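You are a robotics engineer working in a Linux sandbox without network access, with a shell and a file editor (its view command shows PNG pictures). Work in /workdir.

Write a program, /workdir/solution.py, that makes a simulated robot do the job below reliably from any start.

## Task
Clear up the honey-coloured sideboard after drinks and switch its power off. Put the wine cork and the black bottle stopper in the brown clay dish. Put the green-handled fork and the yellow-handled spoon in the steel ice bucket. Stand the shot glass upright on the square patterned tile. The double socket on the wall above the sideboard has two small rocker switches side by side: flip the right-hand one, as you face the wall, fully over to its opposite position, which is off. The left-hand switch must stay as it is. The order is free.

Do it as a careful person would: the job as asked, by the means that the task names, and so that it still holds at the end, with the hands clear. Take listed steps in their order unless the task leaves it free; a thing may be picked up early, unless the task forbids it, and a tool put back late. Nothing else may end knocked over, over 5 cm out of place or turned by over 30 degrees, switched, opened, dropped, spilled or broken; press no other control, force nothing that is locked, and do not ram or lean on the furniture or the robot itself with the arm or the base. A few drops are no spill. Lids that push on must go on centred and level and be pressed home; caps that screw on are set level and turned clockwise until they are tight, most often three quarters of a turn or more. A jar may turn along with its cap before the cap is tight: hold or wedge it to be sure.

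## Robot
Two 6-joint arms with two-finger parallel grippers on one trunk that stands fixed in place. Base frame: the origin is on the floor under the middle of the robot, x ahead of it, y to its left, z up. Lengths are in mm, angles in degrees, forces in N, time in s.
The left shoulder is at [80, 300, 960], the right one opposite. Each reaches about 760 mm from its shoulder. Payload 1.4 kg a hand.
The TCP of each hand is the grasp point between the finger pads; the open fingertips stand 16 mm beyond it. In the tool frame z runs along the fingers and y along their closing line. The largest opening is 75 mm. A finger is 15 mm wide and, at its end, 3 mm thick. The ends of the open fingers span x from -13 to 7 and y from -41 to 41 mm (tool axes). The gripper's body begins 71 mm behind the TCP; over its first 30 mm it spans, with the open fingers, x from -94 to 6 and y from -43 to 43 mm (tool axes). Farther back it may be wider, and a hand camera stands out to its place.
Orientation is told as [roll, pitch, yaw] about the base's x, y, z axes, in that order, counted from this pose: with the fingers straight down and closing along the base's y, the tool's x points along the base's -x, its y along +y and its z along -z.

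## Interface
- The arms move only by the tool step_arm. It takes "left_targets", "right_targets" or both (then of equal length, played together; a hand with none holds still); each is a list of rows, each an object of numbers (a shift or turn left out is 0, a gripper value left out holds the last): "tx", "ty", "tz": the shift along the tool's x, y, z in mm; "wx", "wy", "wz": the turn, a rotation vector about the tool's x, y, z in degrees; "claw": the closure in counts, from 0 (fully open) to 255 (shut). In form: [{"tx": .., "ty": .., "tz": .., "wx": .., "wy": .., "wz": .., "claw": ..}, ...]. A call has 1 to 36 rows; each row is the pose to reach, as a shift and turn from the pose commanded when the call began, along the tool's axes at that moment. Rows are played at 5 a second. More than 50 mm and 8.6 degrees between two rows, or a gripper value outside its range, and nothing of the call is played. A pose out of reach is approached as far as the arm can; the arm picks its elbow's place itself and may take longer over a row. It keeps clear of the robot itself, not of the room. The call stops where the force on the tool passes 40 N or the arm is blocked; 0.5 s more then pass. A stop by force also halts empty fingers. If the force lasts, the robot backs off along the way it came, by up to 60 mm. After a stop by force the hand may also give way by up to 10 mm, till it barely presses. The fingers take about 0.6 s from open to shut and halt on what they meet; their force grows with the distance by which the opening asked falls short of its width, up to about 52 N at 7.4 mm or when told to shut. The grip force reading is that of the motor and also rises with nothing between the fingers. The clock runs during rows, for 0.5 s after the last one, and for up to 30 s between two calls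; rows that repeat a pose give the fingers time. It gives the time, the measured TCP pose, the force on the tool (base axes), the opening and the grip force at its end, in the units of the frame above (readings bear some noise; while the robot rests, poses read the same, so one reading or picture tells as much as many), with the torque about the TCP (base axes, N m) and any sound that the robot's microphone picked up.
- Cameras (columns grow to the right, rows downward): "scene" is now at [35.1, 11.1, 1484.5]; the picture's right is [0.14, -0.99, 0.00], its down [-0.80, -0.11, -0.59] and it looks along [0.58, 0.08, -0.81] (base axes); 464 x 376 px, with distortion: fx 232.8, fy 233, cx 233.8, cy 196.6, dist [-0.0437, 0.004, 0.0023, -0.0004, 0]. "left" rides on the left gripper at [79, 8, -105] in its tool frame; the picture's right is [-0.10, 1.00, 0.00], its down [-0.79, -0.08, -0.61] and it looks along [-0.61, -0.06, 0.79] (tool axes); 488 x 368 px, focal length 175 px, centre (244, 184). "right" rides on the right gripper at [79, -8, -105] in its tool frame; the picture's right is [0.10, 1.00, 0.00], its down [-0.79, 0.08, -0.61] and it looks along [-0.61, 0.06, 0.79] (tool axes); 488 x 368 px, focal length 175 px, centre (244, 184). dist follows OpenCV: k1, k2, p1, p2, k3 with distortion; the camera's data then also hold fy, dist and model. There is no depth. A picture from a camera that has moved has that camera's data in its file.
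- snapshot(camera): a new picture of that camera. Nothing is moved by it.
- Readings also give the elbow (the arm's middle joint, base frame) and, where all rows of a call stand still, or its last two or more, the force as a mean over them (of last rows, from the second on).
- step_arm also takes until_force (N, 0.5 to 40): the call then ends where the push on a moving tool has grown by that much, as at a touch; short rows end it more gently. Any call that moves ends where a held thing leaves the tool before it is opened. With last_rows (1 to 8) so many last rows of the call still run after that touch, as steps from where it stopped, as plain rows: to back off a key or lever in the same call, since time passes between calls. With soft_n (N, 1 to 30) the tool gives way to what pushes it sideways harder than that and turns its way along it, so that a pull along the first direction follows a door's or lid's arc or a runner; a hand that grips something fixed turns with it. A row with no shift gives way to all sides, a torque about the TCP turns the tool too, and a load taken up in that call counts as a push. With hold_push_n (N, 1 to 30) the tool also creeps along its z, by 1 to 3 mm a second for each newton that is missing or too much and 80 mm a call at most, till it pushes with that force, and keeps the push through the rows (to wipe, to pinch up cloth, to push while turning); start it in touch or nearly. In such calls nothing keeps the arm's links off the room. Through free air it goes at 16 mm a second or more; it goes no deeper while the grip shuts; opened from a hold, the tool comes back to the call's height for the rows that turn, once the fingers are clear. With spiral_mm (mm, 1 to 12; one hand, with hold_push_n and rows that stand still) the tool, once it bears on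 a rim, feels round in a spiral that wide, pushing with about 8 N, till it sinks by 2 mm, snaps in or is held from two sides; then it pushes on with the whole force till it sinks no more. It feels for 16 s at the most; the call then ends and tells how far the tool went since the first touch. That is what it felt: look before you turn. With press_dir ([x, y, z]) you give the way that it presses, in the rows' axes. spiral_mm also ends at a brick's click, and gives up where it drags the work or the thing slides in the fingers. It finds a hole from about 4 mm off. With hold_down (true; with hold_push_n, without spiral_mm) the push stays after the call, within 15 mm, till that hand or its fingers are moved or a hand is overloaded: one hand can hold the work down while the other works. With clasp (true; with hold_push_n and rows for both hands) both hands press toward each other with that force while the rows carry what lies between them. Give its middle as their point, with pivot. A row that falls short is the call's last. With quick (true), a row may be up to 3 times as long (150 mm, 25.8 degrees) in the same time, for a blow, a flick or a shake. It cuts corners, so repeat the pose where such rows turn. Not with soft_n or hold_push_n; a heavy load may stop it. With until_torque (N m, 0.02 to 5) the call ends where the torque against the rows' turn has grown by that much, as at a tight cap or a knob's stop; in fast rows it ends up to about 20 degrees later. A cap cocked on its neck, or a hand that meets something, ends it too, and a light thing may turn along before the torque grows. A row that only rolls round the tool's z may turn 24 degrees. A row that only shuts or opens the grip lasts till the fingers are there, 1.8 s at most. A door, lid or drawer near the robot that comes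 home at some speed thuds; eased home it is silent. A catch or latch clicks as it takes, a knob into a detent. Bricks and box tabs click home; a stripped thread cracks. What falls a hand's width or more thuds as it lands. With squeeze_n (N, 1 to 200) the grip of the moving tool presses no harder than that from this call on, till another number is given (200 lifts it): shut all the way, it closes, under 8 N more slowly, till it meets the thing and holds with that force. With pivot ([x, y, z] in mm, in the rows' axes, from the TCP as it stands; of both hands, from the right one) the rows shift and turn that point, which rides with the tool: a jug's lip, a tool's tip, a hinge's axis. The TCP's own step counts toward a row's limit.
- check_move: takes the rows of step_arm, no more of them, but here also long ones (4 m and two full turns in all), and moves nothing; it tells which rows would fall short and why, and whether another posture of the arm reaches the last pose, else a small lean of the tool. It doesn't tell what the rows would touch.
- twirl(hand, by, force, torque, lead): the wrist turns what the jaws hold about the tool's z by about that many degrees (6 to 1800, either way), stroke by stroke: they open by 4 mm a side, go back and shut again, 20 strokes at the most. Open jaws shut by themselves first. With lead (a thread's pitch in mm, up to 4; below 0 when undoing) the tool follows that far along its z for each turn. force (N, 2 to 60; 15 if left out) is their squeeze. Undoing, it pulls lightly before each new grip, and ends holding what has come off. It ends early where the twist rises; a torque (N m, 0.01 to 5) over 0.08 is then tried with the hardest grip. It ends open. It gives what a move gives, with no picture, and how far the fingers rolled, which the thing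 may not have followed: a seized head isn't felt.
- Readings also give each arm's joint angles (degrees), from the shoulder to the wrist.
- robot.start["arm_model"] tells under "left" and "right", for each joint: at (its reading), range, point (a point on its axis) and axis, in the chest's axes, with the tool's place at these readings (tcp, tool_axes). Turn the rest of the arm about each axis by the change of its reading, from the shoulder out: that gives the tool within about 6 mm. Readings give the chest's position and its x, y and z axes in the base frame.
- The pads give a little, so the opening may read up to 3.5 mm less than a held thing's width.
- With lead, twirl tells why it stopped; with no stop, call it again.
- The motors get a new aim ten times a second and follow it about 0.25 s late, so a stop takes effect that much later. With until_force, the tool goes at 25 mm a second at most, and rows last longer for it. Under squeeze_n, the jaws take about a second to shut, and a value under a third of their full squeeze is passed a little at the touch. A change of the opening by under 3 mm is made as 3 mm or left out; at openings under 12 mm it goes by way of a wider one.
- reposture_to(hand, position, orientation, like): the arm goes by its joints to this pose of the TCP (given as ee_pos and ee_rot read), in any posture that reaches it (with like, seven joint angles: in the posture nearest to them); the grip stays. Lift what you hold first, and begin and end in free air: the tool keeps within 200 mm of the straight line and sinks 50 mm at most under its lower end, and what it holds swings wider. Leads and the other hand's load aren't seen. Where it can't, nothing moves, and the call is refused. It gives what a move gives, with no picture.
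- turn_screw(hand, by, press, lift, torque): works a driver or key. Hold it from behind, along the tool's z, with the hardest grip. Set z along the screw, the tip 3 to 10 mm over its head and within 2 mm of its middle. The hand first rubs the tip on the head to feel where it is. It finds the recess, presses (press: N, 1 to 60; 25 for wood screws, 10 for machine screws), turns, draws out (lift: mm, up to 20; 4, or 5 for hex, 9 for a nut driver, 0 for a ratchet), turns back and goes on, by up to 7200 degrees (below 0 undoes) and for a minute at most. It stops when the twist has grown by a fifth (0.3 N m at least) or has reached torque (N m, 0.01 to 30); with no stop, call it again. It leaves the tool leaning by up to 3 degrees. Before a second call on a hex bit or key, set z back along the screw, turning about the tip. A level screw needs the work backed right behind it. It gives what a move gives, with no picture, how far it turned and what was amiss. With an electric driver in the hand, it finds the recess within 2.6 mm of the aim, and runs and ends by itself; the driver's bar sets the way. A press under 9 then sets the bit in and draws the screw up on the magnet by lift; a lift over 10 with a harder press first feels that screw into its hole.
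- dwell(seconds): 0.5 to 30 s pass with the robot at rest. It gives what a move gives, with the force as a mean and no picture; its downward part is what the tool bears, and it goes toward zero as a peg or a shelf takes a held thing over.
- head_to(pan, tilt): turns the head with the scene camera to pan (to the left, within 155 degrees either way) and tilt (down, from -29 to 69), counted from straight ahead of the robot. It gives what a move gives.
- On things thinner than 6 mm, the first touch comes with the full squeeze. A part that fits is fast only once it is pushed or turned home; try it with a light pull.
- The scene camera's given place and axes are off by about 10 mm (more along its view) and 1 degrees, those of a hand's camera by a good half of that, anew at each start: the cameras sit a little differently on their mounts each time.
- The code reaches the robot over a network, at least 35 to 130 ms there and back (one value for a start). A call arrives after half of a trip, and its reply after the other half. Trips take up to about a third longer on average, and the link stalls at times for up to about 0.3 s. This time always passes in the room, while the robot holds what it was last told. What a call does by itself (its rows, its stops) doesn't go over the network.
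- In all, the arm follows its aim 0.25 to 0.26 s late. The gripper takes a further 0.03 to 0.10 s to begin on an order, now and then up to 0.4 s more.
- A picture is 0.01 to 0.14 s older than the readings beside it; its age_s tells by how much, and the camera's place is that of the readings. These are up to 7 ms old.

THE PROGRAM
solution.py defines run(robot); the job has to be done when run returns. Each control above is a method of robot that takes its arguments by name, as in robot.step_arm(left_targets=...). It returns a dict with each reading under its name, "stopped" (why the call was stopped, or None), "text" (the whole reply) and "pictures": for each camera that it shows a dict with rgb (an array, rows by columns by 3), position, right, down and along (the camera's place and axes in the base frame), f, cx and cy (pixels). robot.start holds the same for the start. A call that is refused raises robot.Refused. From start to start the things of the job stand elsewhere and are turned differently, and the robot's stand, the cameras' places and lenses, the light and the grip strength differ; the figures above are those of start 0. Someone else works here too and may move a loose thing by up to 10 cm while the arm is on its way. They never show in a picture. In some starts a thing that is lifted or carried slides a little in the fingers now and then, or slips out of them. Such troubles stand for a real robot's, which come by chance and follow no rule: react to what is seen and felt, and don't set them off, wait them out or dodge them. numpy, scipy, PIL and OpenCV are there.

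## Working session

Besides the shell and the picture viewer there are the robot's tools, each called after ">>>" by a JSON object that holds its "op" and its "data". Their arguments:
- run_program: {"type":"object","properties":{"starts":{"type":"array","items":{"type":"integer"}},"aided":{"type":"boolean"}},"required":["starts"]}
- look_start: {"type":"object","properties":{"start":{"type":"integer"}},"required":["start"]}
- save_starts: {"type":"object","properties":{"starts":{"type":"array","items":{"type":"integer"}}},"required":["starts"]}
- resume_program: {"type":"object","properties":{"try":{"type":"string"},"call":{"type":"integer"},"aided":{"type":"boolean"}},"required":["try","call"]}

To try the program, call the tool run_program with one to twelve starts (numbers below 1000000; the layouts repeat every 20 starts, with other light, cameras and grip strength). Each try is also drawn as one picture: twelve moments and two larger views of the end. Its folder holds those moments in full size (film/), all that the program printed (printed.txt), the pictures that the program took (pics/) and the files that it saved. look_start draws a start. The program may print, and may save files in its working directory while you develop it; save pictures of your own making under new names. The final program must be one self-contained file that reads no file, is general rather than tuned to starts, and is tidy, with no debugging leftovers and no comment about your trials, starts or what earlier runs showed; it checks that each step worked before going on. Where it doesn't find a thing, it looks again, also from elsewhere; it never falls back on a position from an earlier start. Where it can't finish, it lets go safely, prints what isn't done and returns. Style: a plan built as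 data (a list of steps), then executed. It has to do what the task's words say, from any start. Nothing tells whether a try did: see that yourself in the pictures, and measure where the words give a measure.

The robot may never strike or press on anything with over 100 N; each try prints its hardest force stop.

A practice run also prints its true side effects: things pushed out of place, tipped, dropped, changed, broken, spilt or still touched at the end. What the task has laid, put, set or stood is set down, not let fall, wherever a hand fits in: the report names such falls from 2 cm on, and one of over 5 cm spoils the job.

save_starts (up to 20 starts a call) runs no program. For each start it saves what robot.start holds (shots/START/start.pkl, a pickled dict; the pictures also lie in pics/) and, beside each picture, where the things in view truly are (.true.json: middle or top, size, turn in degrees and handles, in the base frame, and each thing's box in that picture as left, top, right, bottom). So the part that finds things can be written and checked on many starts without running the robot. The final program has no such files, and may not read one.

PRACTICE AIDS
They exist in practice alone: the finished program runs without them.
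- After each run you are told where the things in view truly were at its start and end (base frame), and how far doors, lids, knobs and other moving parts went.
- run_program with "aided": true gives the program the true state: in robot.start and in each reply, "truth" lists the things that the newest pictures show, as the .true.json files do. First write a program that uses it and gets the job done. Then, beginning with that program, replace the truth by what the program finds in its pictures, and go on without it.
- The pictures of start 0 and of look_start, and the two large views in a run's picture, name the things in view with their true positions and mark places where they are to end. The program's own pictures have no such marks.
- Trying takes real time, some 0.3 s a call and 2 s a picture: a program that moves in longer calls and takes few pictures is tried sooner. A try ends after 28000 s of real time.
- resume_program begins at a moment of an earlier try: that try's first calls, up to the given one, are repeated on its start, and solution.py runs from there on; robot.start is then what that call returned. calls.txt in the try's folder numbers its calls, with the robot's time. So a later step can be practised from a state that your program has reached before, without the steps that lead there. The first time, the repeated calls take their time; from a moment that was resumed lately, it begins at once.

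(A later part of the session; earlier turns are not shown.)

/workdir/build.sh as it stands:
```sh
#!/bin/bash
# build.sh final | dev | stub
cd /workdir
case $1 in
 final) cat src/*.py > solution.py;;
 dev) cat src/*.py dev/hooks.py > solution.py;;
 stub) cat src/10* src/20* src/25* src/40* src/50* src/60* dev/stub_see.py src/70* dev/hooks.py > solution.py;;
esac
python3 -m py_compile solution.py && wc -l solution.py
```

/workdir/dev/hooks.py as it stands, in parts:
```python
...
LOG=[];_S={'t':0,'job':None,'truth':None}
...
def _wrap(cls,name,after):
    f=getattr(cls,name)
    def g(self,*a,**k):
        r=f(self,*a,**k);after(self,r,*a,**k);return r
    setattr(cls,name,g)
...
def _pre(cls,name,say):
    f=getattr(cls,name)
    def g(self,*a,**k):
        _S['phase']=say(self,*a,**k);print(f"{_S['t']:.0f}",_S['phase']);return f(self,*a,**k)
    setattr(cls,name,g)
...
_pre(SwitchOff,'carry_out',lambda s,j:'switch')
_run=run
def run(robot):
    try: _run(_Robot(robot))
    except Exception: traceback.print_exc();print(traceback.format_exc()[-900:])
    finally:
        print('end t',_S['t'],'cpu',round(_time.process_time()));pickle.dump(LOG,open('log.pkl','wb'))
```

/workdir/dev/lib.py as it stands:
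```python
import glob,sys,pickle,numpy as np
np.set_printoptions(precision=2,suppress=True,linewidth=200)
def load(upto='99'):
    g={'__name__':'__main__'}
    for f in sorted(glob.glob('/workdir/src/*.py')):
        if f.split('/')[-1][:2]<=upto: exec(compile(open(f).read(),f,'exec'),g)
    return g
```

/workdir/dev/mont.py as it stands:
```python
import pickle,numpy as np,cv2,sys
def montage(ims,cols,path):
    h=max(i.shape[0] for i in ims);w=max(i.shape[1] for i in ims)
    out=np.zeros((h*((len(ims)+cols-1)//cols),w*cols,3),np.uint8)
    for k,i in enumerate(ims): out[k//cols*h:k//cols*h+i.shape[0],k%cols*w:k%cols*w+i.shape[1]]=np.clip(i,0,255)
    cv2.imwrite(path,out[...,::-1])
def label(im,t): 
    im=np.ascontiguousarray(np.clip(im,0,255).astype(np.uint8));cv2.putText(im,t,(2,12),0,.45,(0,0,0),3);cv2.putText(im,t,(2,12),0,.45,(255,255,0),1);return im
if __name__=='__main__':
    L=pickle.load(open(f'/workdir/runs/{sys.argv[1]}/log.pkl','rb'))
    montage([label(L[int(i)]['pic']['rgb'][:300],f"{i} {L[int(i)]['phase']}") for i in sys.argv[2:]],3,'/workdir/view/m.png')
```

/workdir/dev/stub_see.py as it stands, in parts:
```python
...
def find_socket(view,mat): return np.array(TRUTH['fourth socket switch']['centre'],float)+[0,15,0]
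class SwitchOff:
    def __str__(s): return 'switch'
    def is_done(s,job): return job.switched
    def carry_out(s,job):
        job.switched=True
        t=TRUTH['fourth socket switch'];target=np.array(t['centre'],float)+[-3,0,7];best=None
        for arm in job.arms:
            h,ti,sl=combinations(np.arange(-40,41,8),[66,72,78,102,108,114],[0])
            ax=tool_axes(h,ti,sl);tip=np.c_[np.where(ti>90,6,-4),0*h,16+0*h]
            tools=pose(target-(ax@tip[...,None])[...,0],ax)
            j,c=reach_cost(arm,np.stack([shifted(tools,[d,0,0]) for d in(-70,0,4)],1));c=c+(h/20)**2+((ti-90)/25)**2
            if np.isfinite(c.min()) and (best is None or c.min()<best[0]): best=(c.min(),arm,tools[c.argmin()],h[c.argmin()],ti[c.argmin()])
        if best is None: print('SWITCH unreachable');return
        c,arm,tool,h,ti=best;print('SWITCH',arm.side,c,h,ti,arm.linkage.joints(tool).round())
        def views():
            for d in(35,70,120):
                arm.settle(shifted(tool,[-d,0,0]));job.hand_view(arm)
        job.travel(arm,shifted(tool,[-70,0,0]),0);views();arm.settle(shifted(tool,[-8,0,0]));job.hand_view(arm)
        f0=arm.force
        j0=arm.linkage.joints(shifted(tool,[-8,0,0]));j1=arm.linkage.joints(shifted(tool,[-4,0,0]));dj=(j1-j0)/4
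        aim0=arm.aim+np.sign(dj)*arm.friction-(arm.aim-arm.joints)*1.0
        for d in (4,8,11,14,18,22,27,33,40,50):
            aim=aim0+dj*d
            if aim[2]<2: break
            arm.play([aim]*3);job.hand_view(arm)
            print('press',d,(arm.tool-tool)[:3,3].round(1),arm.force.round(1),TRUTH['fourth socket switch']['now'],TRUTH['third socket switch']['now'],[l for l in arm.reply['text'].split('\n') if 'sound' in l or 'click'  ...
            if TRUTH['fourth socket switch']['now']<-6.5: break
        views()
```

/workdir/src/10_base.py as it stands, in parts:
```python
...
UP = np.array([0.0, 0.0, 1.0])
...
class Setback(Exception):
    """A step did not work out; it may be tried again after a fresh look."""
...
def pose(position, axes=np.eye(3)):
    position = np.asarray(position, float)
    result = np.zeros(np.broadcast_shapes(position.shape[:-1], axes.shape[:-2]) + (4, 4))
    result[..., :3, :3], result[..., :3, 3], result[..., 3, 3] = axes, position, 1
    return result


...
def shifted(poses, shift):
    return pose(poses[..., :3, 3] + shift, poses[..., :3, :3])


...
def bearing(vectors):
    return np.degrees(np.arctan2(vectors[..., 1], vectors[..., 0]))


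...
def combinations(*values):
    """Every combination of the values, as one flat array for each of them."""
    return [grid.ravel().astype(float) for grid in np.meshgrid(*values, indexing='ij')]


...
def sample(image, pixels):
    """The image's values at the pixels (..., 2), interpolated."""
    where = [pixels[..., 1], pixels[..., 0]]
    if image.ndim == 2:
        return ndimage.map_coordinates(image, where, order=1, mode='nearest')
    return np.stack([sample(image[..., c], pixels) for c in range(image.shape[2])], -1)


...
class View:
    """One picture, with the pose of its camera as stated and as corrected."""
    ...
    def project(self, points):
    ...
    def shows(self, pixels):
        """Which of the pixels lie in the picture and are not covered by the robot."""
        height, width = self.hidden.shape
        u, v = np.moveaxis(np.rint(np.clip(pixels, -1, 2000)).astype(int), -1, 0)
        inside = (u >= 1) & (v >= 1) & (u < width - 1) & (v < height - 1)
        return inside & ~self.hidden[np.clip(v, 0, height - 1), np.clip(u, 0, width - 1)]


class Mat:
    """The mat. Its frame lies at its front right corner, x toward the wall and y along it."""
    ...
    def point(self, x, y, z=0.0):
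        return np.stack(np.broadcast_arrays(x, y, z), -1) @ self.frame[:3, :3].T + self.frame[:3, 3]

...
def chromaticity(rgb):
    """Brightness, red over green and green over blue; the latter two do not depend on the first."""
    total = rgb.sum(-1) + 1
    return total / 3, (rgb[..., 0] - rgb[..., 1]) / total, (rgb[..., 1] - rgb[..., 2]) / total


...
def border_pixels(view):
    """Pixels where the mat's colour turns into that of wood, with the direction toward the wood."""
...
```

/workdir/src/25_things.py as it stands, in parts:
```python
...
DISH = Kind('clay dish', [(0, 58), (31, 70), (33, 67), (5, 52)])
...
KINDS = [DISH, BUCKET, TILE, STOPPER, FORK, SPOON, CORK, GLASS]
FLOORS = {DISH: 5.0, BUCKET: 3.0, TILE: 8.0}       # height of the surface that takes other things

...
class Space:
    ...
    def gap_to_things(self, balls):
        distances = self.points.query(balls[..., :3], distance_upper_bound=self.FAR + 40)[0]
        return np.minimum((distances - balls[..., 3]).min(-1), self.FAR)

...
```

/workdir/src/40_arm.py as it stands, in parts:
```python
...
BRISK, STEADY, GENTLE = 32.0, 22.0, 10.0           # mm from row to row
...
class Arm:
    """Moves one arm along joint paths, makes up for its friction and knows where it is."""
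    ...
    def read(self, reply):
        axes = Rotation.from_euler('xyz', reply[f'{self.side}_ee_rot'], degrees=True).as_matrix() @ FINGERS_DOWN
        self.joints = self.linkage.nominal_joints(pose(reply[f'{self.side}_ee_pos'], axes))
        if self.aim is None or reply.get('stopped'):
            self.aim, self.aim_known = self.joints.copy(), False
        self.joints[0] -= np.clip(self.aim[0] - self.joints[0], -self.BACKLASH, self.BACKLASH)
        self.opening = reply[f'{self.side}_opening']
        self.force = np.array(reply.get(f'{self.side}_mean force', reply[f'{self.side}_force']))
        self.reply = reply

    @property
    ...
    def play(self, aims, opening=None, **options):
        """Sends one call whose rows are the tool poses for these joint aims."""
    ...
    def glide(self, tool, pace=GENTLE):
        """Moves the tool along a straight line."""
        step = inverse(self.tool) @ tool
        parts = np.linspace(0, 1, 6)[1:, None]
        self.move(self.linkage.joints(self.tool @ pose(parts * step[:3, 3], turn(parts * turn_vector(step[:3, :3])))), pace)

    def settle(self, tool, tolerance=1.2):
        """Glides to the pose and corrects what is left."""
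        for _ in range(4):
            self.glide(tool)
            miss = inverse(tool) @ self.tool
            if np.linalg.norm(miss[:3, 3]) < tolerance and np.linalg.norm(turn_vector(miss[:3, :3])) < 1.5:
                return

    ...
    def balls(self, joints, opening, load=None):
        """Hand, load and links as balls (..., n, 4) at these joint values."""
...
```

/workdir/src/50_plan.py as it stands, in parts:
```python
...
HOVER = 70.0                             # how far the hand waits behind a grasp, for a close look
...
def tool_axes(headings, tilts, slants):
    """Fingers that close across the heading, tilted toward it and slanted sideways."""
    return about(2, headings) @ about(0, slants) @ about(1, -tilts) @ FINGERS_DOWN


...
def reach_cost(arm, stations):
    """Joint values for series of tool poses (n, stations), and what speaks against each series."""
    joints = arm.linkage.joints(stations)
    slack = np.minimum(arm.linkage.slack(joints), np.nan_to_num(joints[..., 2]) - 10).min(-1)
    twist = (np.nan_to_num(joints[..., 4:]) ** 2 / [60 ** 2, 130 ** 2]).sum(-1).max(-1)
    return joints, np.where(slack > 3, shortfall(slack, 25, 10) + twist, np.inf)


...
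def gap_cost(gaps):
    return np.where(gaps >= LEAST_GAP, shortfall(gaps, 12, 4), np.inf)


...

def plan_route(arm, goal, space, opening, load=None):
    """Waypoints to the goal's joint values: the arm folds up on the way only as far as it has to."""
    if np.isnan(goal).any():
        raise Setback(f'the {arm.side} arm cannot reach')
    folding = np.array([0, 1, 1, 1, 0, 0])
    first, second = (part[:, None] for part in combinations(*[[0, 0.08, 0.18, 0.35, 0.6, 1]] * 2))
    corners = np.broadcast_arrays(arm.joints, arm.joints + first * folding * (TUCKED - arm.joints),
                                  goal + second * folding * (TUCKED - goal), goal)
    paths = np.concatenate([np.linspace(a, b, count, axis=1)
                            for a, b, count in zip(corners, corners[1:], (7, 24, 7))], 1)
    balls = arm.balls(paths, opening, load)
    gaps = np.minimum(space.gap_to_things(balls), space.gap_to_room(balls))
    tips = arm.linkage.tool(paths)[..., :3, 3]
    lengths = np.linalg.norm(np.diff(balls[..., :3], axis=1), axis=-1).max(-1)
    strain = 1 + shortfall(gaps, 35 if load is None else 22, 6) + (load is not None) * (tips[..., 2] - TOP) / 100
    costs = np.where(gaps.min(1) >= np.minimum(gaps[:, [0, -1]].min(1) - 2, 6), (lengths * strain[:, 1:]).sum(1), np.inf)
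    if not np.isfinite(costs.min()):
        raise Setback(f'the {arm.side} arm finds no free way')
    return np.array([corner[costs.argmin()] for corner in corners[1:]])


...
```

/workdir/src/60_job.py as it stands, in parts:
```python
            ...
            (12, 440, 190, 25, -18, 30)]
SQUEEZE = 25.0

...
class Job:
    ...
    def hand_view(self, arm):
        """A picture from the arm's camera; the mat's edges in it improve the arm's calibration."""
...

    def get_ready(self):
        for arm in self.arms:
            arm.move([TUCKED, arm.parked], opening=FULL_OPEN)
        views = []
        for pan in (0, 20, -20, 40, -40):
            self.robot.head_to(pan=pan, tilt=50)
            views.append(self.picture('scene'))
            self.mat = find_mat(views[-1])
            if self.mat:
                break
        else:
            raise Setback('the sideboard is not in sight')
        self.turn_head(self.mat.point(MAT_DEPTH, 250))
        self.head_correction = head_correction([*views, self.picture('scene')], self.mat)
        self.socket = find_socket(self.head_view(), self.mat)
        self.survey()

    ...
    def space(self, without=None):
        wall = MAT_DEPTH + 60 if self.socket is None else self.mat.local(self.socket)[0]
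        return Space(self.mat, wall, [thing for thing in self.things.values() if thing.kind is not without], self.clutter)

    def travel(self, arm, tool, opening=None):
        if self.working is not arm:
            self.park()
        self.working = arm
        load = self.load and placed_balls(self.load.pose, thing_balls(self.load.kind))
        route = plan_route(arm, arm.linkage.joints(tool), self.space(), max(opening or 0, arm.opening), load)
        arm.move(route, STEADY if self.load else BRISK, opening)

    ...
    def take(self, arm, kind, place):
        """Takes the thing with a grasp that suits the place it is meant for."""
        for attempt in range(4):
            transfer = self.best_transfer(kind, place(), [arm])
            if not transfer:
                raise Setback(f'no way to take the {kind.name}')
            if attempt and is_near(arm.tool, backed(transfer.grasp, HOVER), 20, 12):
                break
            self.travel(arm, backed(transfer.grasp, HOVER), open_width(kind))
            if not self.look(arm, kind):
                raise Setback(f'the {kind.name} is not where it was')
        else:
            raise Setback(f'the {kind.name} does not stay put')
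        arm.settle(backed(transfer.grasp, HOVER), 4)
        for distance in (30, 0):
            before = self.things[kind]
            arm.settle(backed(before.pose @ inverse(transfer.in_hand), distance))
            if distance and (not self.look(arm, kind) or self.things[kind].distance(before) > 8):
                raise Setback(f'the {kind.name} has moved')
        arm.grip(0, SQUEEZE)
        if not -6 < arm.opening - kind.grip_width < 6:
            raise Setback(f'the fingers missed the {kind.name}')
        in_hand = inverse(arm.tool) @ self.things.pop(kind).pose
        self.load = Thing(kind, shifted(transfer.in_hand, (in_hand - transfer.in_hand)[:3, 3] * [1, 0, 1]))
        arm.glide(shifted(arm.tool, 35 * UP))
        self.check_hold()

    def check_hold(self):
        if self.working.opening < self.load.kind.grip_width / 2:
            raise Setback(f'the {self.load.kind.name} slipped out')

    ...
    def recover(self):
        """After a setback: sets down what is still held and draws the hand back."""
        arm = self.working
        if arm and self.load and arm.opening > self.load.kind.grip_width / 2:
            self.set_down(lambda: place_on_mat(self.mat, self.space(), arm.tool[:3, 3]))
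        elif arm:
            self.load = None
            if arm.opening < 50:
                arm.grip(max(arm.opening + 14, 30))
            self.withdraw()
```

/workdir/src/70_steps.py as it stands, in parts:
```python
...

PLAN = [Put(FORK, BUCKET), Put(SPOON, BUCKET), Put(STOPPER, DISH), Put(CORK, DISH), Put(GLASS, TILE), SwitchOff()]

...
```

View /workdir/view/m.png

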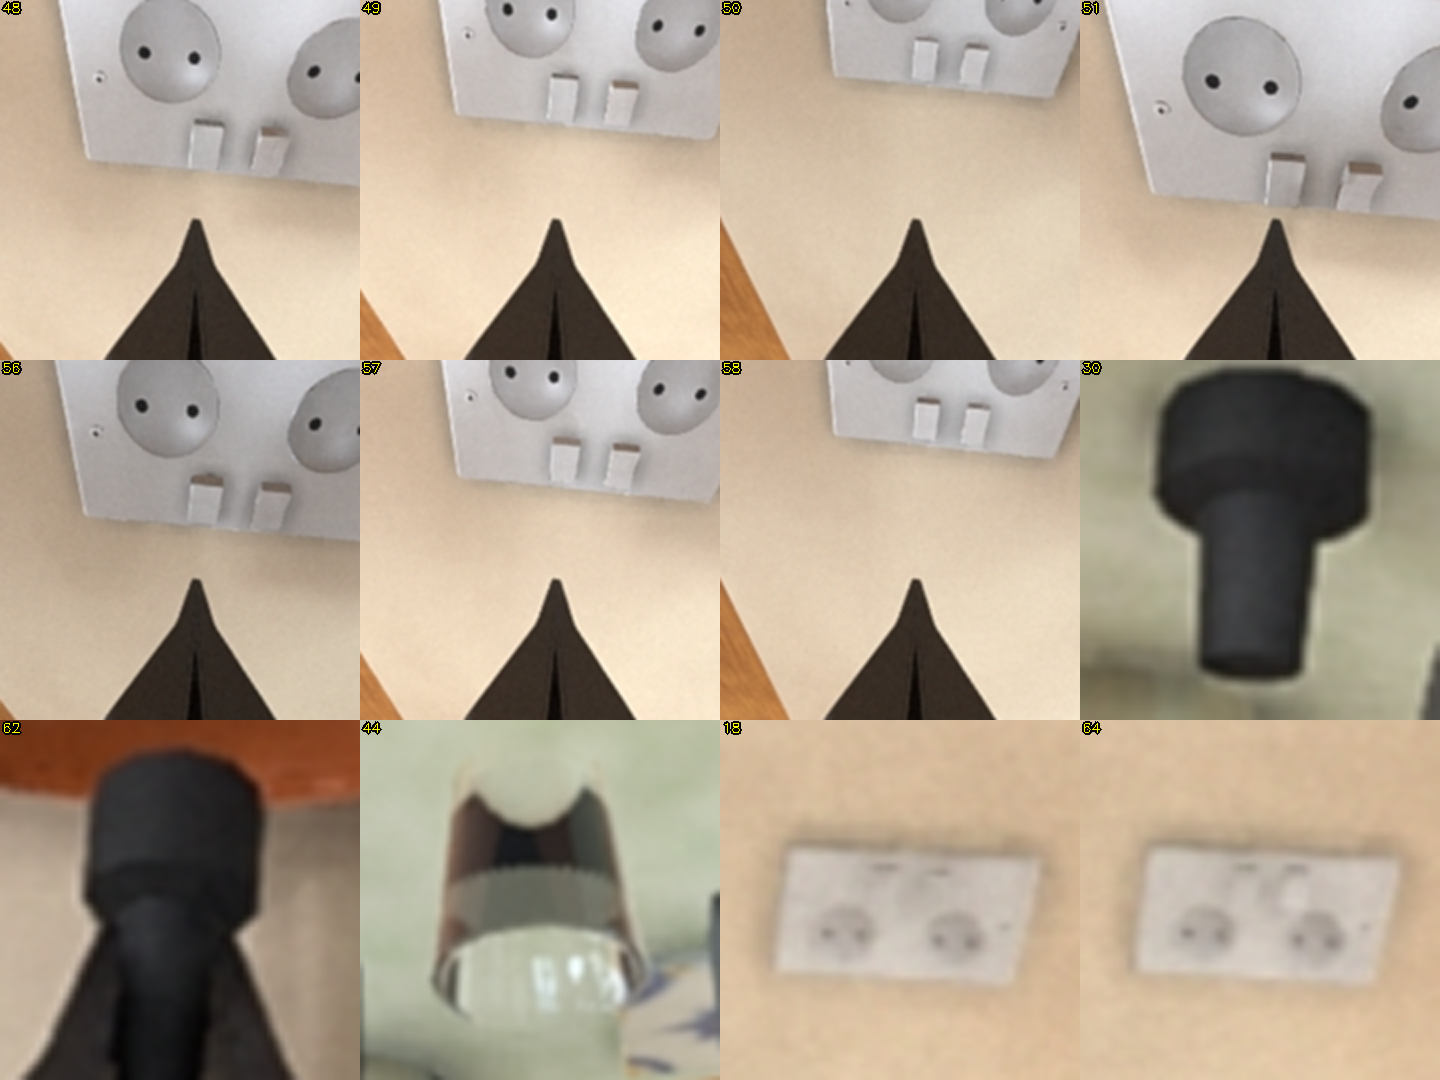

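```bash
cd /workdir && python3 - <<'E'
p='src/60_job.py';s=open(p).read()
s=s.replace("if not -6 < arm.opening - kind.grip_width < 6:","if not kind.grip_width / 2 < arm.opening < kind.grip_width + 6:")
s=s.replace("self.working.opening < self.load.kind.grip_width / 2","self.working.opening < self.load.kind.grip_width / 3").replace("arm.opening > self.load.kind.grip_width / 2","arm.opening > self.load.kind.grip_width / 3")
s=s.replace("SQUEEZE = 25.0","SQUEEZE = 20.0")
open(p,'w').write(s)
p='src/25_things.py';s=open(p).read()
s=s.replace("FLOORS = {DISH: 5.0","FLOORS = {DISH: 6.0")
open(p,'w').write(s)
p='src/50_plan.py';s=open(p).read()
s=s.replace('''def plan_route(''','''def plan_press(arm, spot, inward, space):
    """The cost and the tool pose with which the leading edge of the shut fingers meets a spot on the wall."""
    headings, tilts = combinations(np.arange(-40, 41, 5), [70, 76, 102, 108, 114])
    axes = tool_axes(headings + bearing(inward), tilts, 0 * tilts)
    edges = np.c_[np.where(tilts > 90, 5.5, -3.5), 0 * tilts, np.full_like(tilts, 16)]
    tools = pose(spot - (axes @ edges[..., None])[..., 0], axes)
    joints, costs = reach_cost(arm, np.stack([shifted(tools, depth * inward) for depth in (-HOVER, -30, 2)], 1))
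    costs += (headings / 20) ** 2 + ((tilts - 90) / 25) ** 2
    fit = np.isfinite(costs)
    if fit.any():
        costs[fit] += gap_cost(space.gap_to_things(arm.balls(joints[fit], 0)).min(-1))
    return costs.min(), tools[costs.argmin()]


def plan_route(''')
open(p,'w').write(s)
p='src/40_arm.py';s=open(p).read()
s=s.replace('''        self.reply = reply
''','''        self.clicked = 'click' in str(reply.get('heard', ''))
        self.reply = reply
''')
open(p,'w').write(s)
p='src/70_steps.py';s=open(p).read()
s=s.replace('''PLAN = [''','''class SwitchOff:
    """Step: press the raised half of the right-hand rocker until it snaps over."""

    HEIGHTS = (6.5, 9, 4.5, -6.5, -9)            # where to press, counted from the rocker's pivot
    MOST_FORCE = 34.0

    def __str__(self):
        return 'flip the right-hand switch'

    def is_done(self, job):
        return job.switched

    def carry_out(self, job):
        inward = job.mat.inward

        def spot(height):
            return job.socket + RIGHT_ROCKER @ job.mat.frame[:3, :3].T + height * UP

        arm = min(job.arms, key=lambda arm: plan_press(arm, spot(0), inward, job.space())[0])
        for height in self.HEIGHTS:
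            for distance in (HOVER, 35):
                cost, tool = plan_press(arm, spot(height), inward, job.space())
                if not np.isfinite(cost):
                    raise Setback('the switch is out of reach')
                job.travel(arm, shifted(tool, -distance * inward), 0)
                aimed_at = job.socket
                job.measure_socket(arm)
            tool = shifted(tool, job.socket - aimed_at)
            job.switched = self.press(arm, tool, inward)
            arm.glide(shifted(tool, -35 * inward))
            job.measure_socket(arm)
            if job.switched:
                return
        raise Setback('the switch does not flip')

    def press(self, arm, tool, inward):
        arm.settle(shifted(tool, -14 * inward), 1.5)
        arm.glide(shifted(tool, -3 * inward), GENTLE / 3)
        way = arm.linkage.joints(shifted(tool, -1 * inward)) - arm.linkage.joints(shifted(tool, -5 * inward))
        way /= max(1, np.abs(way).max() / 2.5)
        for _ in range(10):
            if arm.clicked or -arm.force @ inward > self.MOST_FORCE or arm.aim[2] + way[2] < 0:
                break
            arm.play([arm.aim + way * part for part in (0.5, 1, 1, 1)])
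        return arm.clicked


PLAN = [''')
open(p,'w').write(s)
p='src/60_job.py';s=open(p).read()
s=s.replace('''    def get_ready(self):''','''    def measure_socket(self, arm):
        socket = find_socket_closely(self.hand_view(arm), self.mat, self.socket)
        if socket is None:
            raise Setback('the socket is not where it seemed to be')
        self.socket = socket

    def get_ready(self):''')
open(p,'w').write(s)
p='dev/stub_see.py';s=open(p).read()
s=s[:s.index('class SwitchOff')]+'''RIGHT_ROCKER=np.array([-3.,-15,0])
def find_socket_closely(view,mat,near): return find_socket(view,mat)
'''
open(p,'w').write(s)
p='dev/hooks.py';s=open(p).read()
s=s.replace("LOG=[];","_F=open('debug.txt','w');_print=print\ndef print(*a):\n    _print(*a,file=_F,flush=True)\n    if str(a[0]).startswith(('Setback','Not done','end t','Trace')): _print(*a)\nMOVES=[];LOG=[];")
s=s.replace("_run=run","""_play=Arm.play
def _p(a,aims,opening=None,**k):
    e=dict(side=a.side,t=_S['t'],j0=a.joints.copy(),aim0=a.aim.copy(),aims=np.array(aims),fr=a.friction.copy(),goal=_S.get('goal'),known=a.aim_known)
    try: _play(a,aims,opening,**k)
    finally:
        e.update(j1=a.joints.copy(),force=a.force);MOVES.append(e)
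        if _S.get('phase')=='switch' and len(aims)==4: print('   press',a.tool[:3,3],a.force,a.clicked)
Arm.play=_p
_move=Arm.move
def _m(a,w,*r,**k):
    _S['goal']=np.array(w)[-1]
    try: _move(a,w,*r,**k)
    finally: _S['goal']=None
Arm.move=_m
_pre(SwitchOff,'press',lambda s,a,t,i:'switch')
_wrap(Arm,'retake_aim',lambda a,r:None if a.aim_known else print('  AIM UNKNOWN'))
_run=run""").replace("pickle.dump(LOG,open('log.pkl','wb'))","pickle.dump(LOG,open('log.pkl','wb'));pickle.dump(MOVES,open('moves.pkl','wb'))").replace("traceback.print_exc();print(traceback.format_exc()[-900:])","print('Traceback',traceback.format_exc()[-900:])")
open(p,'w').write(s)
E
./build.sh stub
```

```text
1349 solution.py
```

>>> {"op": "run_program", "data": {"starts": [2,5,6,7,8,17], "aided": true}}

```text
start 2: the program ran to its end; ended at 13 s after 7 calls; force stops 0; side effects: none; picture: runs/005_start2/film.png
truly, at the start (base frame, mm): wine cork middle [500.0, -314.0, 774.0], turned 0.0 degrees; clay cazuela middle [640.0, -274.0, 780.0], turned 0.0 degrees; bottle stopper middle [526.0, -215.0, 783.0], turned -168.0 degrees; tapas fork middle [431.0, -112.0, 767.0], turned -82.0 degrees; ice bucket middle [627.0, -58.0, 822.0], turned -71.0 degrees; coffee spoon middle [462.0, -2.0, 767.0], turned -9.0 degrees; shot glass middle [476.0, 67.0, 791.0], turned -177.0 degrees; tile coaster middle [532.0, 203.0, 767.0], turned 92.0 degrees; green table protector middle [526.0, 261.0, 761.0], turned 0.0 degrees; citronella candle middle [428.0, 531.0, 816.0], turned 0.0 degrees; ceramic globe lantern middle [575.0, 491.0, 868.0], turned 0.0 degrees; red painted cup middle [645.0, 386.0, 813.0], turned 0.0 degrees; bar drawer middle [508.0, 330.0,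 623.0], slid to 0.0 (shut 0.0, open 291.0); copper wine rack middle [555.0, 678.0, 945.0], turned 18.0 degrees; garnacha wine bottle middle [532.0, 671.0, 858.0], turned 24.0 degrees; crianza wine bottle middle [532.0, 671.0, 948.0], turned 23.0 degrees
truly, at the end (base frame, mm): wine cork middle [500.0, -314.0, 774.0], turned 0.0 degrees; clay cazuela middle [640.0, -274.0, 780.0], turned 0.0 degrees; bottle stopper middle [526.0, -215.0, 783.0], turned -168.0 degrees; tapas fork middle [431.0, -112.0, 767.0], turned -82.0 degrees; ice bucket middle [627.0, -58.0, 822.0], turned -71.0 degrees; coffee spoon middle [462.0, -2.0, 767.0], turned -9.0 degrees; shot glass middle [476.0, 67.0, 791.0], turned -177.0 degrees; tile coaster middle [532.0, 203.0, 767.0], turned 92.0 degrees; citronella candle middle [428.0, 531.0, 816.0], turned 0.0 degrees; ceramic globe lantern middle [575.0, 491.0, 868.0], turned 0.0 degrees; copper wine rack middle [555.0, 678.0, 945.0], turned 18.0 degrees; reserva wine bottle middle [532.0, 671.0, 1038.0], turned 20.0 degrees; crianza wine bottle middle [532.0, 671.0, 948.0], turned 23.0 degrees
truly, parts that move: bar drawer slides from 0 (shut) to 291 (open) mm: 0 at the start, 0 to 0 on the way, 0 at the end; third socket switch turns from -7 (shut) to 7 (open) degrees: -7 at the start, -7 to -7 on the way, -7 at the end
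Traceback Traceback (most recent call last):
  File "solution.py", line 1346, in run
    try: _run(_Robot(robot))
         ~~~~^^^^^^^^^^^^^^^
  File "solution.py", line 1266, in run
    job.get_ready()
    ~~~~~~~~~~~~~^^
  File "solution.py", line 976, in get_ready
    self.socket = find_socket(self.head_view(), self.mat)
                  ~~~~~~~~~~~^^^^^^^^^^^^^^^^^^^^^^^^^^^^
  File "solution.py", line 1147, in find_socket
    def find_socket(view,mat): return np.array(TRUTH['fourth socket switch']['centre'],float)+[0,15,0]
                                               ~~~~~^^^^^^^^^^^^^^^^^^^^^^^^
KeyError: 'fourth socket switch'

end t 12.2 cpu 1

start 5: the program ran to its end; ended at 74 s after 41 calls; force stops 0; side effects: none; picture: runs/005_start5/film.png
truly, at the start (base frame, mm): wine cork middle [517.0, -139.0, 774.0], turned 122.0 degrees; clay cazuela middle [640.0, -130.0, 780.0], turned 0.0 degrees; bottle stopper middle [523.0, -62.0, 783.0], turned 54.0 degrees; tapas fork middle [460.0, 10.0, 767.0], turned 90.0 degrees; ice bucket middle [583.0, 89.0, 822.0], turned -88.0 degrees; coffee spoon middle [480.0, 100.0, 767.0], turned 90.0 degrees; shot glass middle [494.0, 289.0, 791.0], turned 118.0 degrees; tile coaster middle [632.0, 271.0, 767.0], turned -68.0 degrees; fourth socket switch middle [829.0, -265.0, 1067.0], turned to 7.0 degrees (shut -7.0, open 7.0); third socket switch middle [829.0, -235.0, 1067.0], turned to -7.0 degrees (shut -7.0, open 7.0); green table protector middle [526.0, 405.0, 761.0], turned 0.0 degrees; bar drawer middle [558.0, 330.0, 623.0], slid to 0.0 (shut 0.0, open 291.0); red painted cup middle [645.0, 530.0, 813.0], turned 0.0 degrees; picnic drawer middle [558.0, -80.0, 623.0],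 slid to 0.0 (shut 0.0, open 291.0); ceramic globe lantern middle [575.0, 635.0, 868.0], turned 0.0 degrees
truly, at the end (base frame, mm): wine cork middle [517.0, -139.0, 774.0], turned 122.0 degrees; clay cazuela middle [640.0, -130.0, 780.0], turned 0.0 degrees; bottle stopper middle [523.0, -62.0, 783.0], turned 54.0 degrees; tapas fork middle [460.0, 10.0, 767.0], turned 90.0 degrees; ice bucket middle [583.0, 89.0, 822.0], turned -88.0 degrees; coffee spoon middle [480.0, 100.0, 767.0], turned 90.0 degrees; shot glass middle [494.0, 289.0, 791.0], turned 118.0 degrees; tile coaster middle [632.0, 271.0, 767.0], turned -68.0 degrees; fourth socket switch middle [829.0, -265.0, 1067.0], turned to 7.0 degrees (shut -7.0, open 7.0); third socket switch middle [829.0, -235.0, 1067.0], turned to -7.0 degrees (shut -7.0, open 7.0); citronella candle middle [428.0, 675.0, 816.0], turned 0.0 degrees; picnic drawer middle [558.0, -80.0, 623.0], slid to 0.0 (shut 0.0, open 291.0)
truly, parts that move: fourth socket switch turns from -7 (shut) to 7 (open) degrees: 7 at the start, 7 to 7 on the way, 7 at the end; third socket switch turns from -7 (shut) to 7 (open) degrees: -7 at the start, -7 to -7 on the way, -7 at the end; bar drawer slides from 0 (shut) to 291 (open) mm: 0 at the start, 0 to 0 on the way, 0 at the end; picnic drawer slides from 0 (shut) to 291 (open) mm: 0 at the start, 0 to 0 on the way, 0 at the end
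Traceback Traceback (most recent call last):
  File "solution.py", line 1346, in run
    try: _run(_Robot(robot))
         ~~~~^^^^^^^^^^^^^^^
  File "solution.py", line 1268, in run
    job.calibrate(arm)
    ~~~~~~~~~~~~~^^^^^
  File "solution.py", line 1307, in g
    r=f(self,*a,**k);after(self,r,*a,**k);return r
  File "solution.py", line 998, in calibrate
    raise Setback(f'the {arm.side} hand camera does not find the edges of the mat')
<run_path>.Setback: the right hand camera does not find the edges of the mat

end t 73.6 cpu 3

start 6: the program ran to its end; ended at 474 s after 257 calls; force stops 0; side effects: none; picture: runs/005_start6/film.png
truly, at the start (base frame, mm): wine cork middle [411.0, -260.0, 774.0], turned 155.0 degrees; clay cazuela middle [631.0, -273.0, 780.0], turned 168.0 degrees; bottle stopper middle [481.0, -277.0, 783.0], turned -29.0 degrees; tapas fork middle [463.0, -143.0, 767.0], turned 34.0 degrees; ice bucket middle [637.0, -62.0, 822.0], turned 164.0 degrees; coffee spoon middle [463.0, -56.0, 767.0], turned -170.0 degrees; shot glass middle [493.0, 102.0, 791.0], turned -8.0 degrees; tile coaster middle [612.0, 95.0, 767.0], turned 158.0 degrees; green table protector middle [526.0, 219.0, 761.0], turned 0.0 degrees; citronella candle middle [428.0, 489.0, 816.0], turned 0.0 degrees; ceramic globe lantern middle [575.0, 449.0, 868.0], turned 0.0 degrees; red painted cup middle [645.0, 344.0, 813.0], turned 0.0 degrees; bar drawer middle [508.0, 280.0, 623.0], slid to 0.0 (shut 0.0, open 291.0); picnic drawer middle [508.0, -130.0, 623.0], slid to 0.0 (shut 0.0, open 291.0); copper wine rack middle [555.0, 636.0, 945.0], turned 18.0 degrees; garnacha wine bottle middle [532.0, 629.0, 858.0], turned 24.0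 degrees
truly, at the end (base frame, mm): wine cork middle [632.0, -247.0, 780.0], turned 150.0 degrees; clay cazuela middle [631.0, -273.0, 780.0], turned 168.0 degrees; bottle stopper middle [631.0, -298.0, 789.0], turned -29.0 degrees; ice bucket middle [636.0, -62.0, 822.0], turned 163.0 degrees; coffee spoon middle [636.0, -60.0, 824.0], turned -152.0 degrees; shot glass middle [608.0, 91.0, 799.0], turned 6.0 degrees; tile coaster middle [612.0, 95.0, 767.0], turned 158.0 degrees; fourth socket switch middle [779.0, -315.0, 1067.0], turned to -7.0 degrees (shut -7.0, open 7.0); third socket switch middle [779.0, -285.0, 1067.0], turned to -7.0 degrees (shut -7.0, open 7.0); citronella candle middle [428.0, 489.0, 816.0], turned 0.0 degrees; copper wine rack middle [555.0, 636.0, 945.0], turned 18.0 degrees; reserva wine bottle middle [532.0, 629.0, 1039.0], turned 19.0 degrees; crianza wine bottle middle [532.0, 629.0, 949.0], turned 20.0 degrees
truly, parts that move: bar drawer slides from 0 (shut) to 291 (open) mm: 0 at the start, 0 to 0 on the way, 0 at the end; picnic drawer slides from 0 (shut) to 291 (open) mm: 0 at the start, 0 to 0 on the way, 0 at the end; fourth socket switch turns from -7 (shut) to 7 (open) degrees: 7 at the start, -7 to 7 on the way, -7 at the end; third socket switch turns from -7 (shut) to 7 (open) degrees: -7 at the start, -7 to -7 on the way, -7 at the end
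end t 473.6 cpu 52

start 7: the program ran to its end; ended at 10 s after 4 calls; force stops 0; side effects: none; picture: runs/005_start7/film.png
truly, at the start (base frame, mm): wine cork middle [361.0, 229.0, 774.0], turned 170.0 degrees; clay cazuela middle [574.0, 274.0, 780.0], turned -98.0 degrees; bottle stopper middle [419.0, 208.0, 783.0], turned -168.0 degrees; tapas fork middle [365.0, 342.0, 767.0], turned -111.0 degrees; ice bucket middle [570.0, 432.0, 822.0], turned 0.0 degrees; coffee spoon middle [430.0, 462.0, 767.0], turned 90.0 degrees; shot glass middle [359.0, 512.0, 791.0], turned -36.0 degrees; tile coaster middle [545.0, 566.0, 767.0], turned -64.0 degrees; fourth socket switch middle [729.0, 35.0, 1067.0], turned to 7.0 degrees (shut -7.0, open 7.0); third socket switch middle [729.0, 65.0, 1067.0], turned to -7.0 degrees (shut -7.0, open 7.0); picnic drawer middle [458.0, 220.0, 623.0], slid to 0.0 (shut 0.0, open 291.0); bar drawer middle [458.0, 630.0, 623.0], slid to 0.0 (shut 0.0, open 291.0)
truly, at the end (base frame, mm): wine cork middle [361.0, 229.0, 774.0], turned 170.0 degrees; clay cazuela middle [574.0, 274.0, 780.0], turned -98.0 degrees; bottle stopper middle [419.0, 208.0, 783.0], turned -168.0 degrees; tapas fork middle [365.0, 342.0, 767.0], turned -111.0 degrees; ice bucket middle [570.0, 432.0, 822.0], turned 0.0 degrees; coffee spoon middle [430.0, 462.0, 767.0], turned 90.0 degrees; shot glass middle [359.0, 512.0, 791.0], turned -36.0 degrees; tile coaster middle [545.0, 566.0, 767.0], turned -64.0 degrees
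truly, parts that move: fourth socket switch turns from -7 (shut) to 7 (open) degrees: 7 at the start, 7 to 7 on the way, 7 at the end; third socket switch turns from -7 (shut) to 7 (open) degrees: -7 at the start, -7 to -7 on the way, -7 at the end; picnic drawer slides from 0 (shut) to 291 (open) mm: 0 at the start, 0 to 0 on the way, 0 at the end; bar drawer slides from 0 (shut) to 291 (open) mm: 0 at the start, 0 to 0 on the way, 0 at the end
Traceback Traceback (most recent call last):
  File "solution.py", line 1346, in run
    try: _run(_Robot(robot))
         ~~~~^^^^^^^^^^^^^^^
  File "solution.py", line 1266, in run
    job.get_ready()
    ~~~~~~~~~~~~~^^
  File "solution.py", line 969, in get_ready
    self.mat = find_mat(views[-1])
               ~~~~~~~~^^^^^^^^^^^
  File "solution.py", line 1146, in find_mat
    m=TRUTH['green table protector']['centre'];return Mat([m[0]-174,m[1]-595],0)
      ~~~~~^^^^^^^^^^^^^^^^^^^^^^^^^
KeyError: 'green table protector'

end t 10.4 cpu 0

start 8: the program ran to its end; ended at 441 s after 235 calls; force stops 0; side effects: none; picture: runs/005_start8/film.png
truly, at the start (base frame, mm): wine cork middle [550.0, -70.0, 774.0], turned 0.0 degrees; clay cazuela middle [690.0, -30.0, 780.0], turned 0.0 degrees; bottle stopper middle [550.0, 20.0, 783.0], turned 0.0 degrees; tapas fork middle [510.0, 110.0, 767.0], turned 90.0 degrees; ice bucket middle [670.0, 170.0, 822.0], turned 0.0 degrees; coffee spoon middle [530.0, 200.0, 767.0], turned 90.0 degrees; shot glass middle [530.0, 290.0, 791.0], turned 0.0 degrees; tile coaster middle [650.0, 340.0, 767.0], turned 0.0 degrees; green table protector middle [576.0, 505.0, 761.0], turned 0.0 degrees; bar drawer middle [558.0, 430.0, 623.0], slid to 0.0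 (shut 0.0, open 291.0); picnic drawer middle [558.0, 20.0, 623.0], slid to 0.0 (shut 0.0, open 291.0)
truly, at the end (base frame, mm): wine cork middle [674.0, -11.0, 780.0], turned 29.0 degrees; clay cazuela middle [690.0, -28.0, 780.0], turned 0.0 degrees; bottle stopper middle [688.0, -52.0, 789.0], turned -1.0 degrees; ice bucket middle [670.0, 170.0, 822.0], turned 0.0 degrees; coffee spoon middle [670.0, 170.0, 824.0], turned 165.0 degrees; shot glass middle [655.0, 338.0, 799.0], turned 0.0 degrees; tile coaster middle [650.0, 340.0, 767.0], turned 0.0 degrees; fourth socket switch middle [829.0, -165.0, 1067.0], turned to -7.0 degrees (shut -7.0, open 7.0); third socket switch middle [829.0, -135.0, 1067.0], turned to -7.0 degrees (shut -7.0, open 7.0)
truly, parts that move: bar drawer slides from 0 (shut) to 291 (open) mm: 0 at the start, 0 to 0 on the way, 0 at the end; picnic drawer slides from 0 (shut) to 291 (open) mm: 0 at the start, 0 to 0 on the way, 0 at the end; third socket switch turns from -7 (shut) to 7 (open) degrees: -7 at the start, -7 to -7 on the way, -7 at the end; fourth socket switch turns from -7 (shut) to 7 (open) degrees: 7 at the start, -7 to 7 on the way, -7 at the end; picnic cupboard bolt slides from 0 (shut) to 24 (open) mm: 0 at the start, 0 to 0 on the way, 0 at the end; bar cupboard bolt slides from 0 (shut) to 24 (open) mm: 0 at the start, 0 to 0 on the way, 0 at the end
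end t 440.7 cpu 43

start 17: the program ran to its end; ended at 42 s after 24 calls; force stops 0; side effects: none; picture: runs/005_start17/film.png
truly, at the start (base frame, mm): wine cork middle [482.0, -54.0, 774.0], turned -127.0 degrees; clay cazuela middle [590.0, -75.0, 780.0], turned 0.0 degrees; bottle stopper middle [384.0, -112.0, 783.0], turned 141.0 degrees; tapas fork middle [396.0, 111.0, 767.0], turned -111.0 degrees; ice bucket middle [567.0, 92.0, 822.0], turned -95.0 degrees; coffee spoon middle [463.0, 120.0, 767.0], turned -86.0 degrees; shot glass middle [430.0, 245.0, 791.0], turned 0.0 degrees; tile coaster middle [550.0, 295.0, 767.0], turned 0.0 degrees; fourth socket switch middle [729.0, -365.0, 1067.0], turned to 7.0 degrees (shut -7.0, open 7.0); third socket switch middle [729.0, -335.0, 1067.0], turned to -7.0 degrees (shut -7.0, open 7.0); green table protector middle [476.0, 460.0, 761.0], turned 0.0 degrees; bar drawer middle [458.0, 230.0, 623.0], slid to 0.0 (shut 0.0, open 291.0); picnic drawer middle [458.0, -180.0, 623.0], slid to 0.0 (shut 0.0, open 291.0); red painted cup middle [595.0, 585.0, 813.0], turned 0.0 degrees; ceramic globe lantern middle [525.0, 690.0, 868.0], turned 0.0 degrees; cutlery drawer middle [458.0, 640.0, 623.0], slid to 0.0 (shut 0.0, open 291.0)
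truly, at the end (base frame, mm): wine cork middle [482.0, -54.0, 774.0], turned -127.0 degrees; clay cazuela middle [590.0, -75.0, 780.0], turned 0.0 degrees; bottle stopper middle [384.0, -112.0, 783.0], turned 141.0 degrees; tapas fork middle [396.0, 111.0, 767.0], turned -111.0 degrees; ice bucket middle [567.0, 92.0, 822.0], turned -95.0 degrees; coffee spoon middle [463.0, 120.0, 767.0], turned -86.0 degrees; shot glass middle [430.0, 245.0, 791.0], turned 0.0 degrees; tile coaster middle [550.0, 295.0, 767.0], turned 0.0 degrees; fourth socket switch middle [729.0, -365.0, 1067.0], turned to 7.0 degrees (shut -7.0, open 7.0); third socket switch middle [729.0, -335.0, 1067.0], turned to -7.0 degrees (shut -7.0, open 7.0); bar drawer middle [458.0, 230.0, 623.0], slid to 0.0 (shut 0.0, open 291.0); green table protector middle [476.0, 460.0, 761.0], turned 0.0 degrees; picnic drawer middle [458.0, -180.0, 623.0], slid to 0.0 (shut 0.0, open 291.0)
truly, parts that move: fourth socket switch turns from -7 (shut) to 7 (open) degrees: 7 at the start, 7 to 7 on the way, 7 at the end; third socket switch turns from -7 (shut) to 7 (open) degrees: -7 at the start, -7 to -7 on the way, -7 at the end; bar drawer slides from 0 (shut) to 291 (open) mm: 0 at the start, 0 to 0 on the way, 0 at the end; picnic drawer slides from 0 (shut) to 291 (open) mm: 0 at the start, 0 to 0 on the way, 0 at the end; cutlery drawer slides from 0 (shut) to 291 (open) mm: 0 at the start, 0 to 0 on the way, 0 at the end
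Traceback Traceback (most recent call last):
  File "solution.py", line 1346, in run
    try: _run(_Robot(robot))
         ~~~~^^^^^^^^^^^^^^^
  File "solution.py", line 1268, in run
    job.calibrate(arm)
    ~~~~~~~~~~~~~^^^^^
  File "solution.py", line 1307, in g
    r=f(self,*a,**k);after(self,r,*a,**k);return r
  File "solution.py", line 998, in calibrate
    raise Setback(f'the {arm.side} hand camera does not find the edges of the mat')
<run_path>.Setback: the left hand camera does not find the edges of the mat

end t 41.6 cpu 4
```

```bash
cd /workdir/dev && python3 - <<'E'
from mont import *
from lib import *
G=load('20');globals().update({k:v for k,v in G.items() if not k.startswith('__')})
ims=[]
for r,side in((5,'right'),(17,'left')):
    L=[e for e in pickle.load(open(f'../runs/005_start{r}/log.pkl','rb')) if e['side']==side]
    for e in L[:8:3]:
        v=View(e['pic']);v.pose=e['pose'];mat=Mat(e['mat'][:2,3],0)
        im=e['pic']['rgb'].copy();p,_=border_pixels(v);im[p[:,1].round().astype(int),p[:,0].round().astype(int)]=[255,0,255]
        px=v.project(mat.point(*combinations(np.arange(30,200,20),np.arange(50,600,20))));px=px[v.shows(px)&(px[:,1]<150)]
        print(r,[np.percentile(c,[25,50,75]).round(3).tolist() for c in chromaticity(sample(v.rgb,px))] if len(px) else None)
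        ims.append(im)
montage(ims,3,'../view/m.png')
E
grep -h -v "^  settle" ../runs/005_start{6,8}/debug.txt | cut -c1-150
```

```text
5 [[181.107, 184.738, 187.361], [0.013, 0.014, 0.016], [0.048, 0.051, 0.056]]
5 [[162.089, 188.042, 200.117], [0.009, 0.012, 0.017], [0.052, 0.056, 0.06]]
5 [[170.611, 173.591, 175.611], [0.012, 0.013, 0.016], [0.048, 0.053, 0.057]]
17 [[149.751, 158.663, 164.459], [0.021, 0.023, 0.026], [0.057, 0.061, 0.065]]
17 [[133.604, 137.5, 139.468], [0.026, 0.027, 0.031], [0.056, 0.061, 0.067]]
17 [[144.033, 150.251, 155.285], [0.019, 0.022, 0.025], [0.054, 0.059, 0.063]]
40 cal left 34 tips True [-2.2 -0.3  0.8 -7.7  4.6  1.  -2.9 -0.7 -8.4] res [0.2 0.8 1.3]
78 cal right 40 tips True [ 1.6  0.5 -1.   8.2  1.4 -0.1  3.7  3.2  2.8] res [0.5 1.2 3.5]
84 take fork right [ 463.  -143.   767.5]
  105 grip 0 -> 13.3 16.6 at [ 418.6 -172.7  779.1] tilt 0.0
106 set_down fork mat
  120 grip 28 -> 28.4 0.1 at [ 467.9 -104.9  778.8] tilt 0.0
128 take fork right [ 480.  -157.   767.5]
  157 grip 0 -> 13.3 16.8 at [ 460.5 -110.   780.4] tilt 2.0
159 set_down fork ice bucket
  179 grip 28 -> 28.4 0.1 at [644.6 -58.5 883.9] tilt 68.0
188 take spoon right [463.  -56.  767.5]
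  208 grip 0 -> 13.0 16.7 at [505.4 -50.1 780.1] tilt 37.0
210 set_down spoon mat
  222 grip 28 -> 28.1 0.0 at [ 491.8 -142.9  779.9] tilt 38.0
229 take spoon right [ 451.  -155.   767.5]
  259 grip 0 -> 13.3 17.1 at [ 496.6 -142.7  780.2] tilt 15.0
261 set_down spoon ice bucket
  283 grip 28 -> 28.4 0.0 at [645.4 -57.  875.2] tilt 75.0
293 take bottle stopper right [ 481. -277.  783.]
  319 grip 0 -> 13.0 16.3 at [ 479.  -277.9  797.7] tilt 30.0
321 set_down bottle stopper clay dish
  340 grip 32 -> 31.7 0.1 at [ 630.3 -298.3  806. ] tilt 30.0
347 take wine cork right [ 411. -260.  774.]
  370 grip 0 -> 20.2 16.9 at [ 407.9 -263.7  781. ] tilt 23.0
372 set_down wine cork clay dish
  386 grip 36 -> 36.4 0.1 at [ 628.6 -245.9  788.1] tilt 30.0
394 take shot glass left [493.  102.  790.5]
  417 grip 0 -> 38.5 16.5 at [492.8 102.3 799.1] tilt 38.0
419 set_down shot glass tile
  438 grip 54 -> 54.7 0.2 at [610.6  93.6 806.6] tilt 37.0
447 switch
   press [ 724.2 -313.9 1074.1] [-6.3  0.4 -0.3] False
456 switch
   press [ 760.5 -315.6 1076.7] [-9.7  0.3  0.2] False
  SOUND heard click
   press [ 763.2 -314.8 1076.9] [-17.6   0.   -0.9] True
end t 473.6 cpu 52
40 cal left 40 tips True [-2.4  1.9 -0.6 -9.2 -1.8  1.6 -3.7  3.7 -7.2] res [0.3 0.8 2.3]
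74 cal right 42 tips True [ 0.1 -0.9  0.5  2.1  2.2 -0.4  6.1  1.5 -1.6] res [0.4 1.4 3.3]
82 take fork left [510.  110.  767.5]
  106 grip 0 -> 13.3 16.7 at [508.3  58.2 782. ] tilt 11.0
107 set_down fork ice bucket
  128 grip 28 -> 28.3 0.0 at [676.9 170.7 886.6] tilt 75.0
137 take spoon left [530.  200.  767.5]
  159 grip 0 -> 13.5 16.0 at [536.4 148.2 781.8] tilt 9.0
161 set_down spoon ice bucket
  184 grip 28 -> 28.3 0.1 at [677.  168.9 876.2] tilt 67.0
193 take bottle stopper right [550.  20. 783.]
  222 grip 0 -> 13.3 14.8 at [547.1  15.  795.7] tilt 45.0
224 set_down bottle stopper clay dish
  244 grip 32 -> 31.8 0.1 at [682.1 -57.5 800.1] tilt 52.0
254 take wine cork right [550. -70. 774.]
  282 grip 0 -> 20.2 16.3 at [548.6 -69.5 785.8] tilt 23.0
284 set_down wine cork mat
  295 grip 36 -> 36.1 0.0 at [500.9 -19.8 784.7] tilt 23.0
304 take wine cork right [503. -18. 774.]
  332 grip 0 -> 20.2 16.2 at [498.2 -18.8 780.4] tilt 38.0
334 set_down wine cork clay dish
  349 grip 36 -> 36.1 0.1 at [668.7 -14.7 789.1] tilt 53.0
359 take shot glass left [530.  291.  790.5]
  384 grip 0 -> 41.4 16.3 at [524.5 290.8 794.3] tilt 37.0
386 set_down shot glass tile
  406 grip 54 -> 53.9 0.1 at [643.2 339.8 799.4] tilt 37.0
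413 switch
422 switch
   press [ 809.9 -167.8 1071.2] [-14.2  -1.9   0.1] False
  SOUND heard click
   press [ 811.8 -168.4 1071.3] [-17.5  -2.4  -0.7] True
end t 440.7 cpu 43
```

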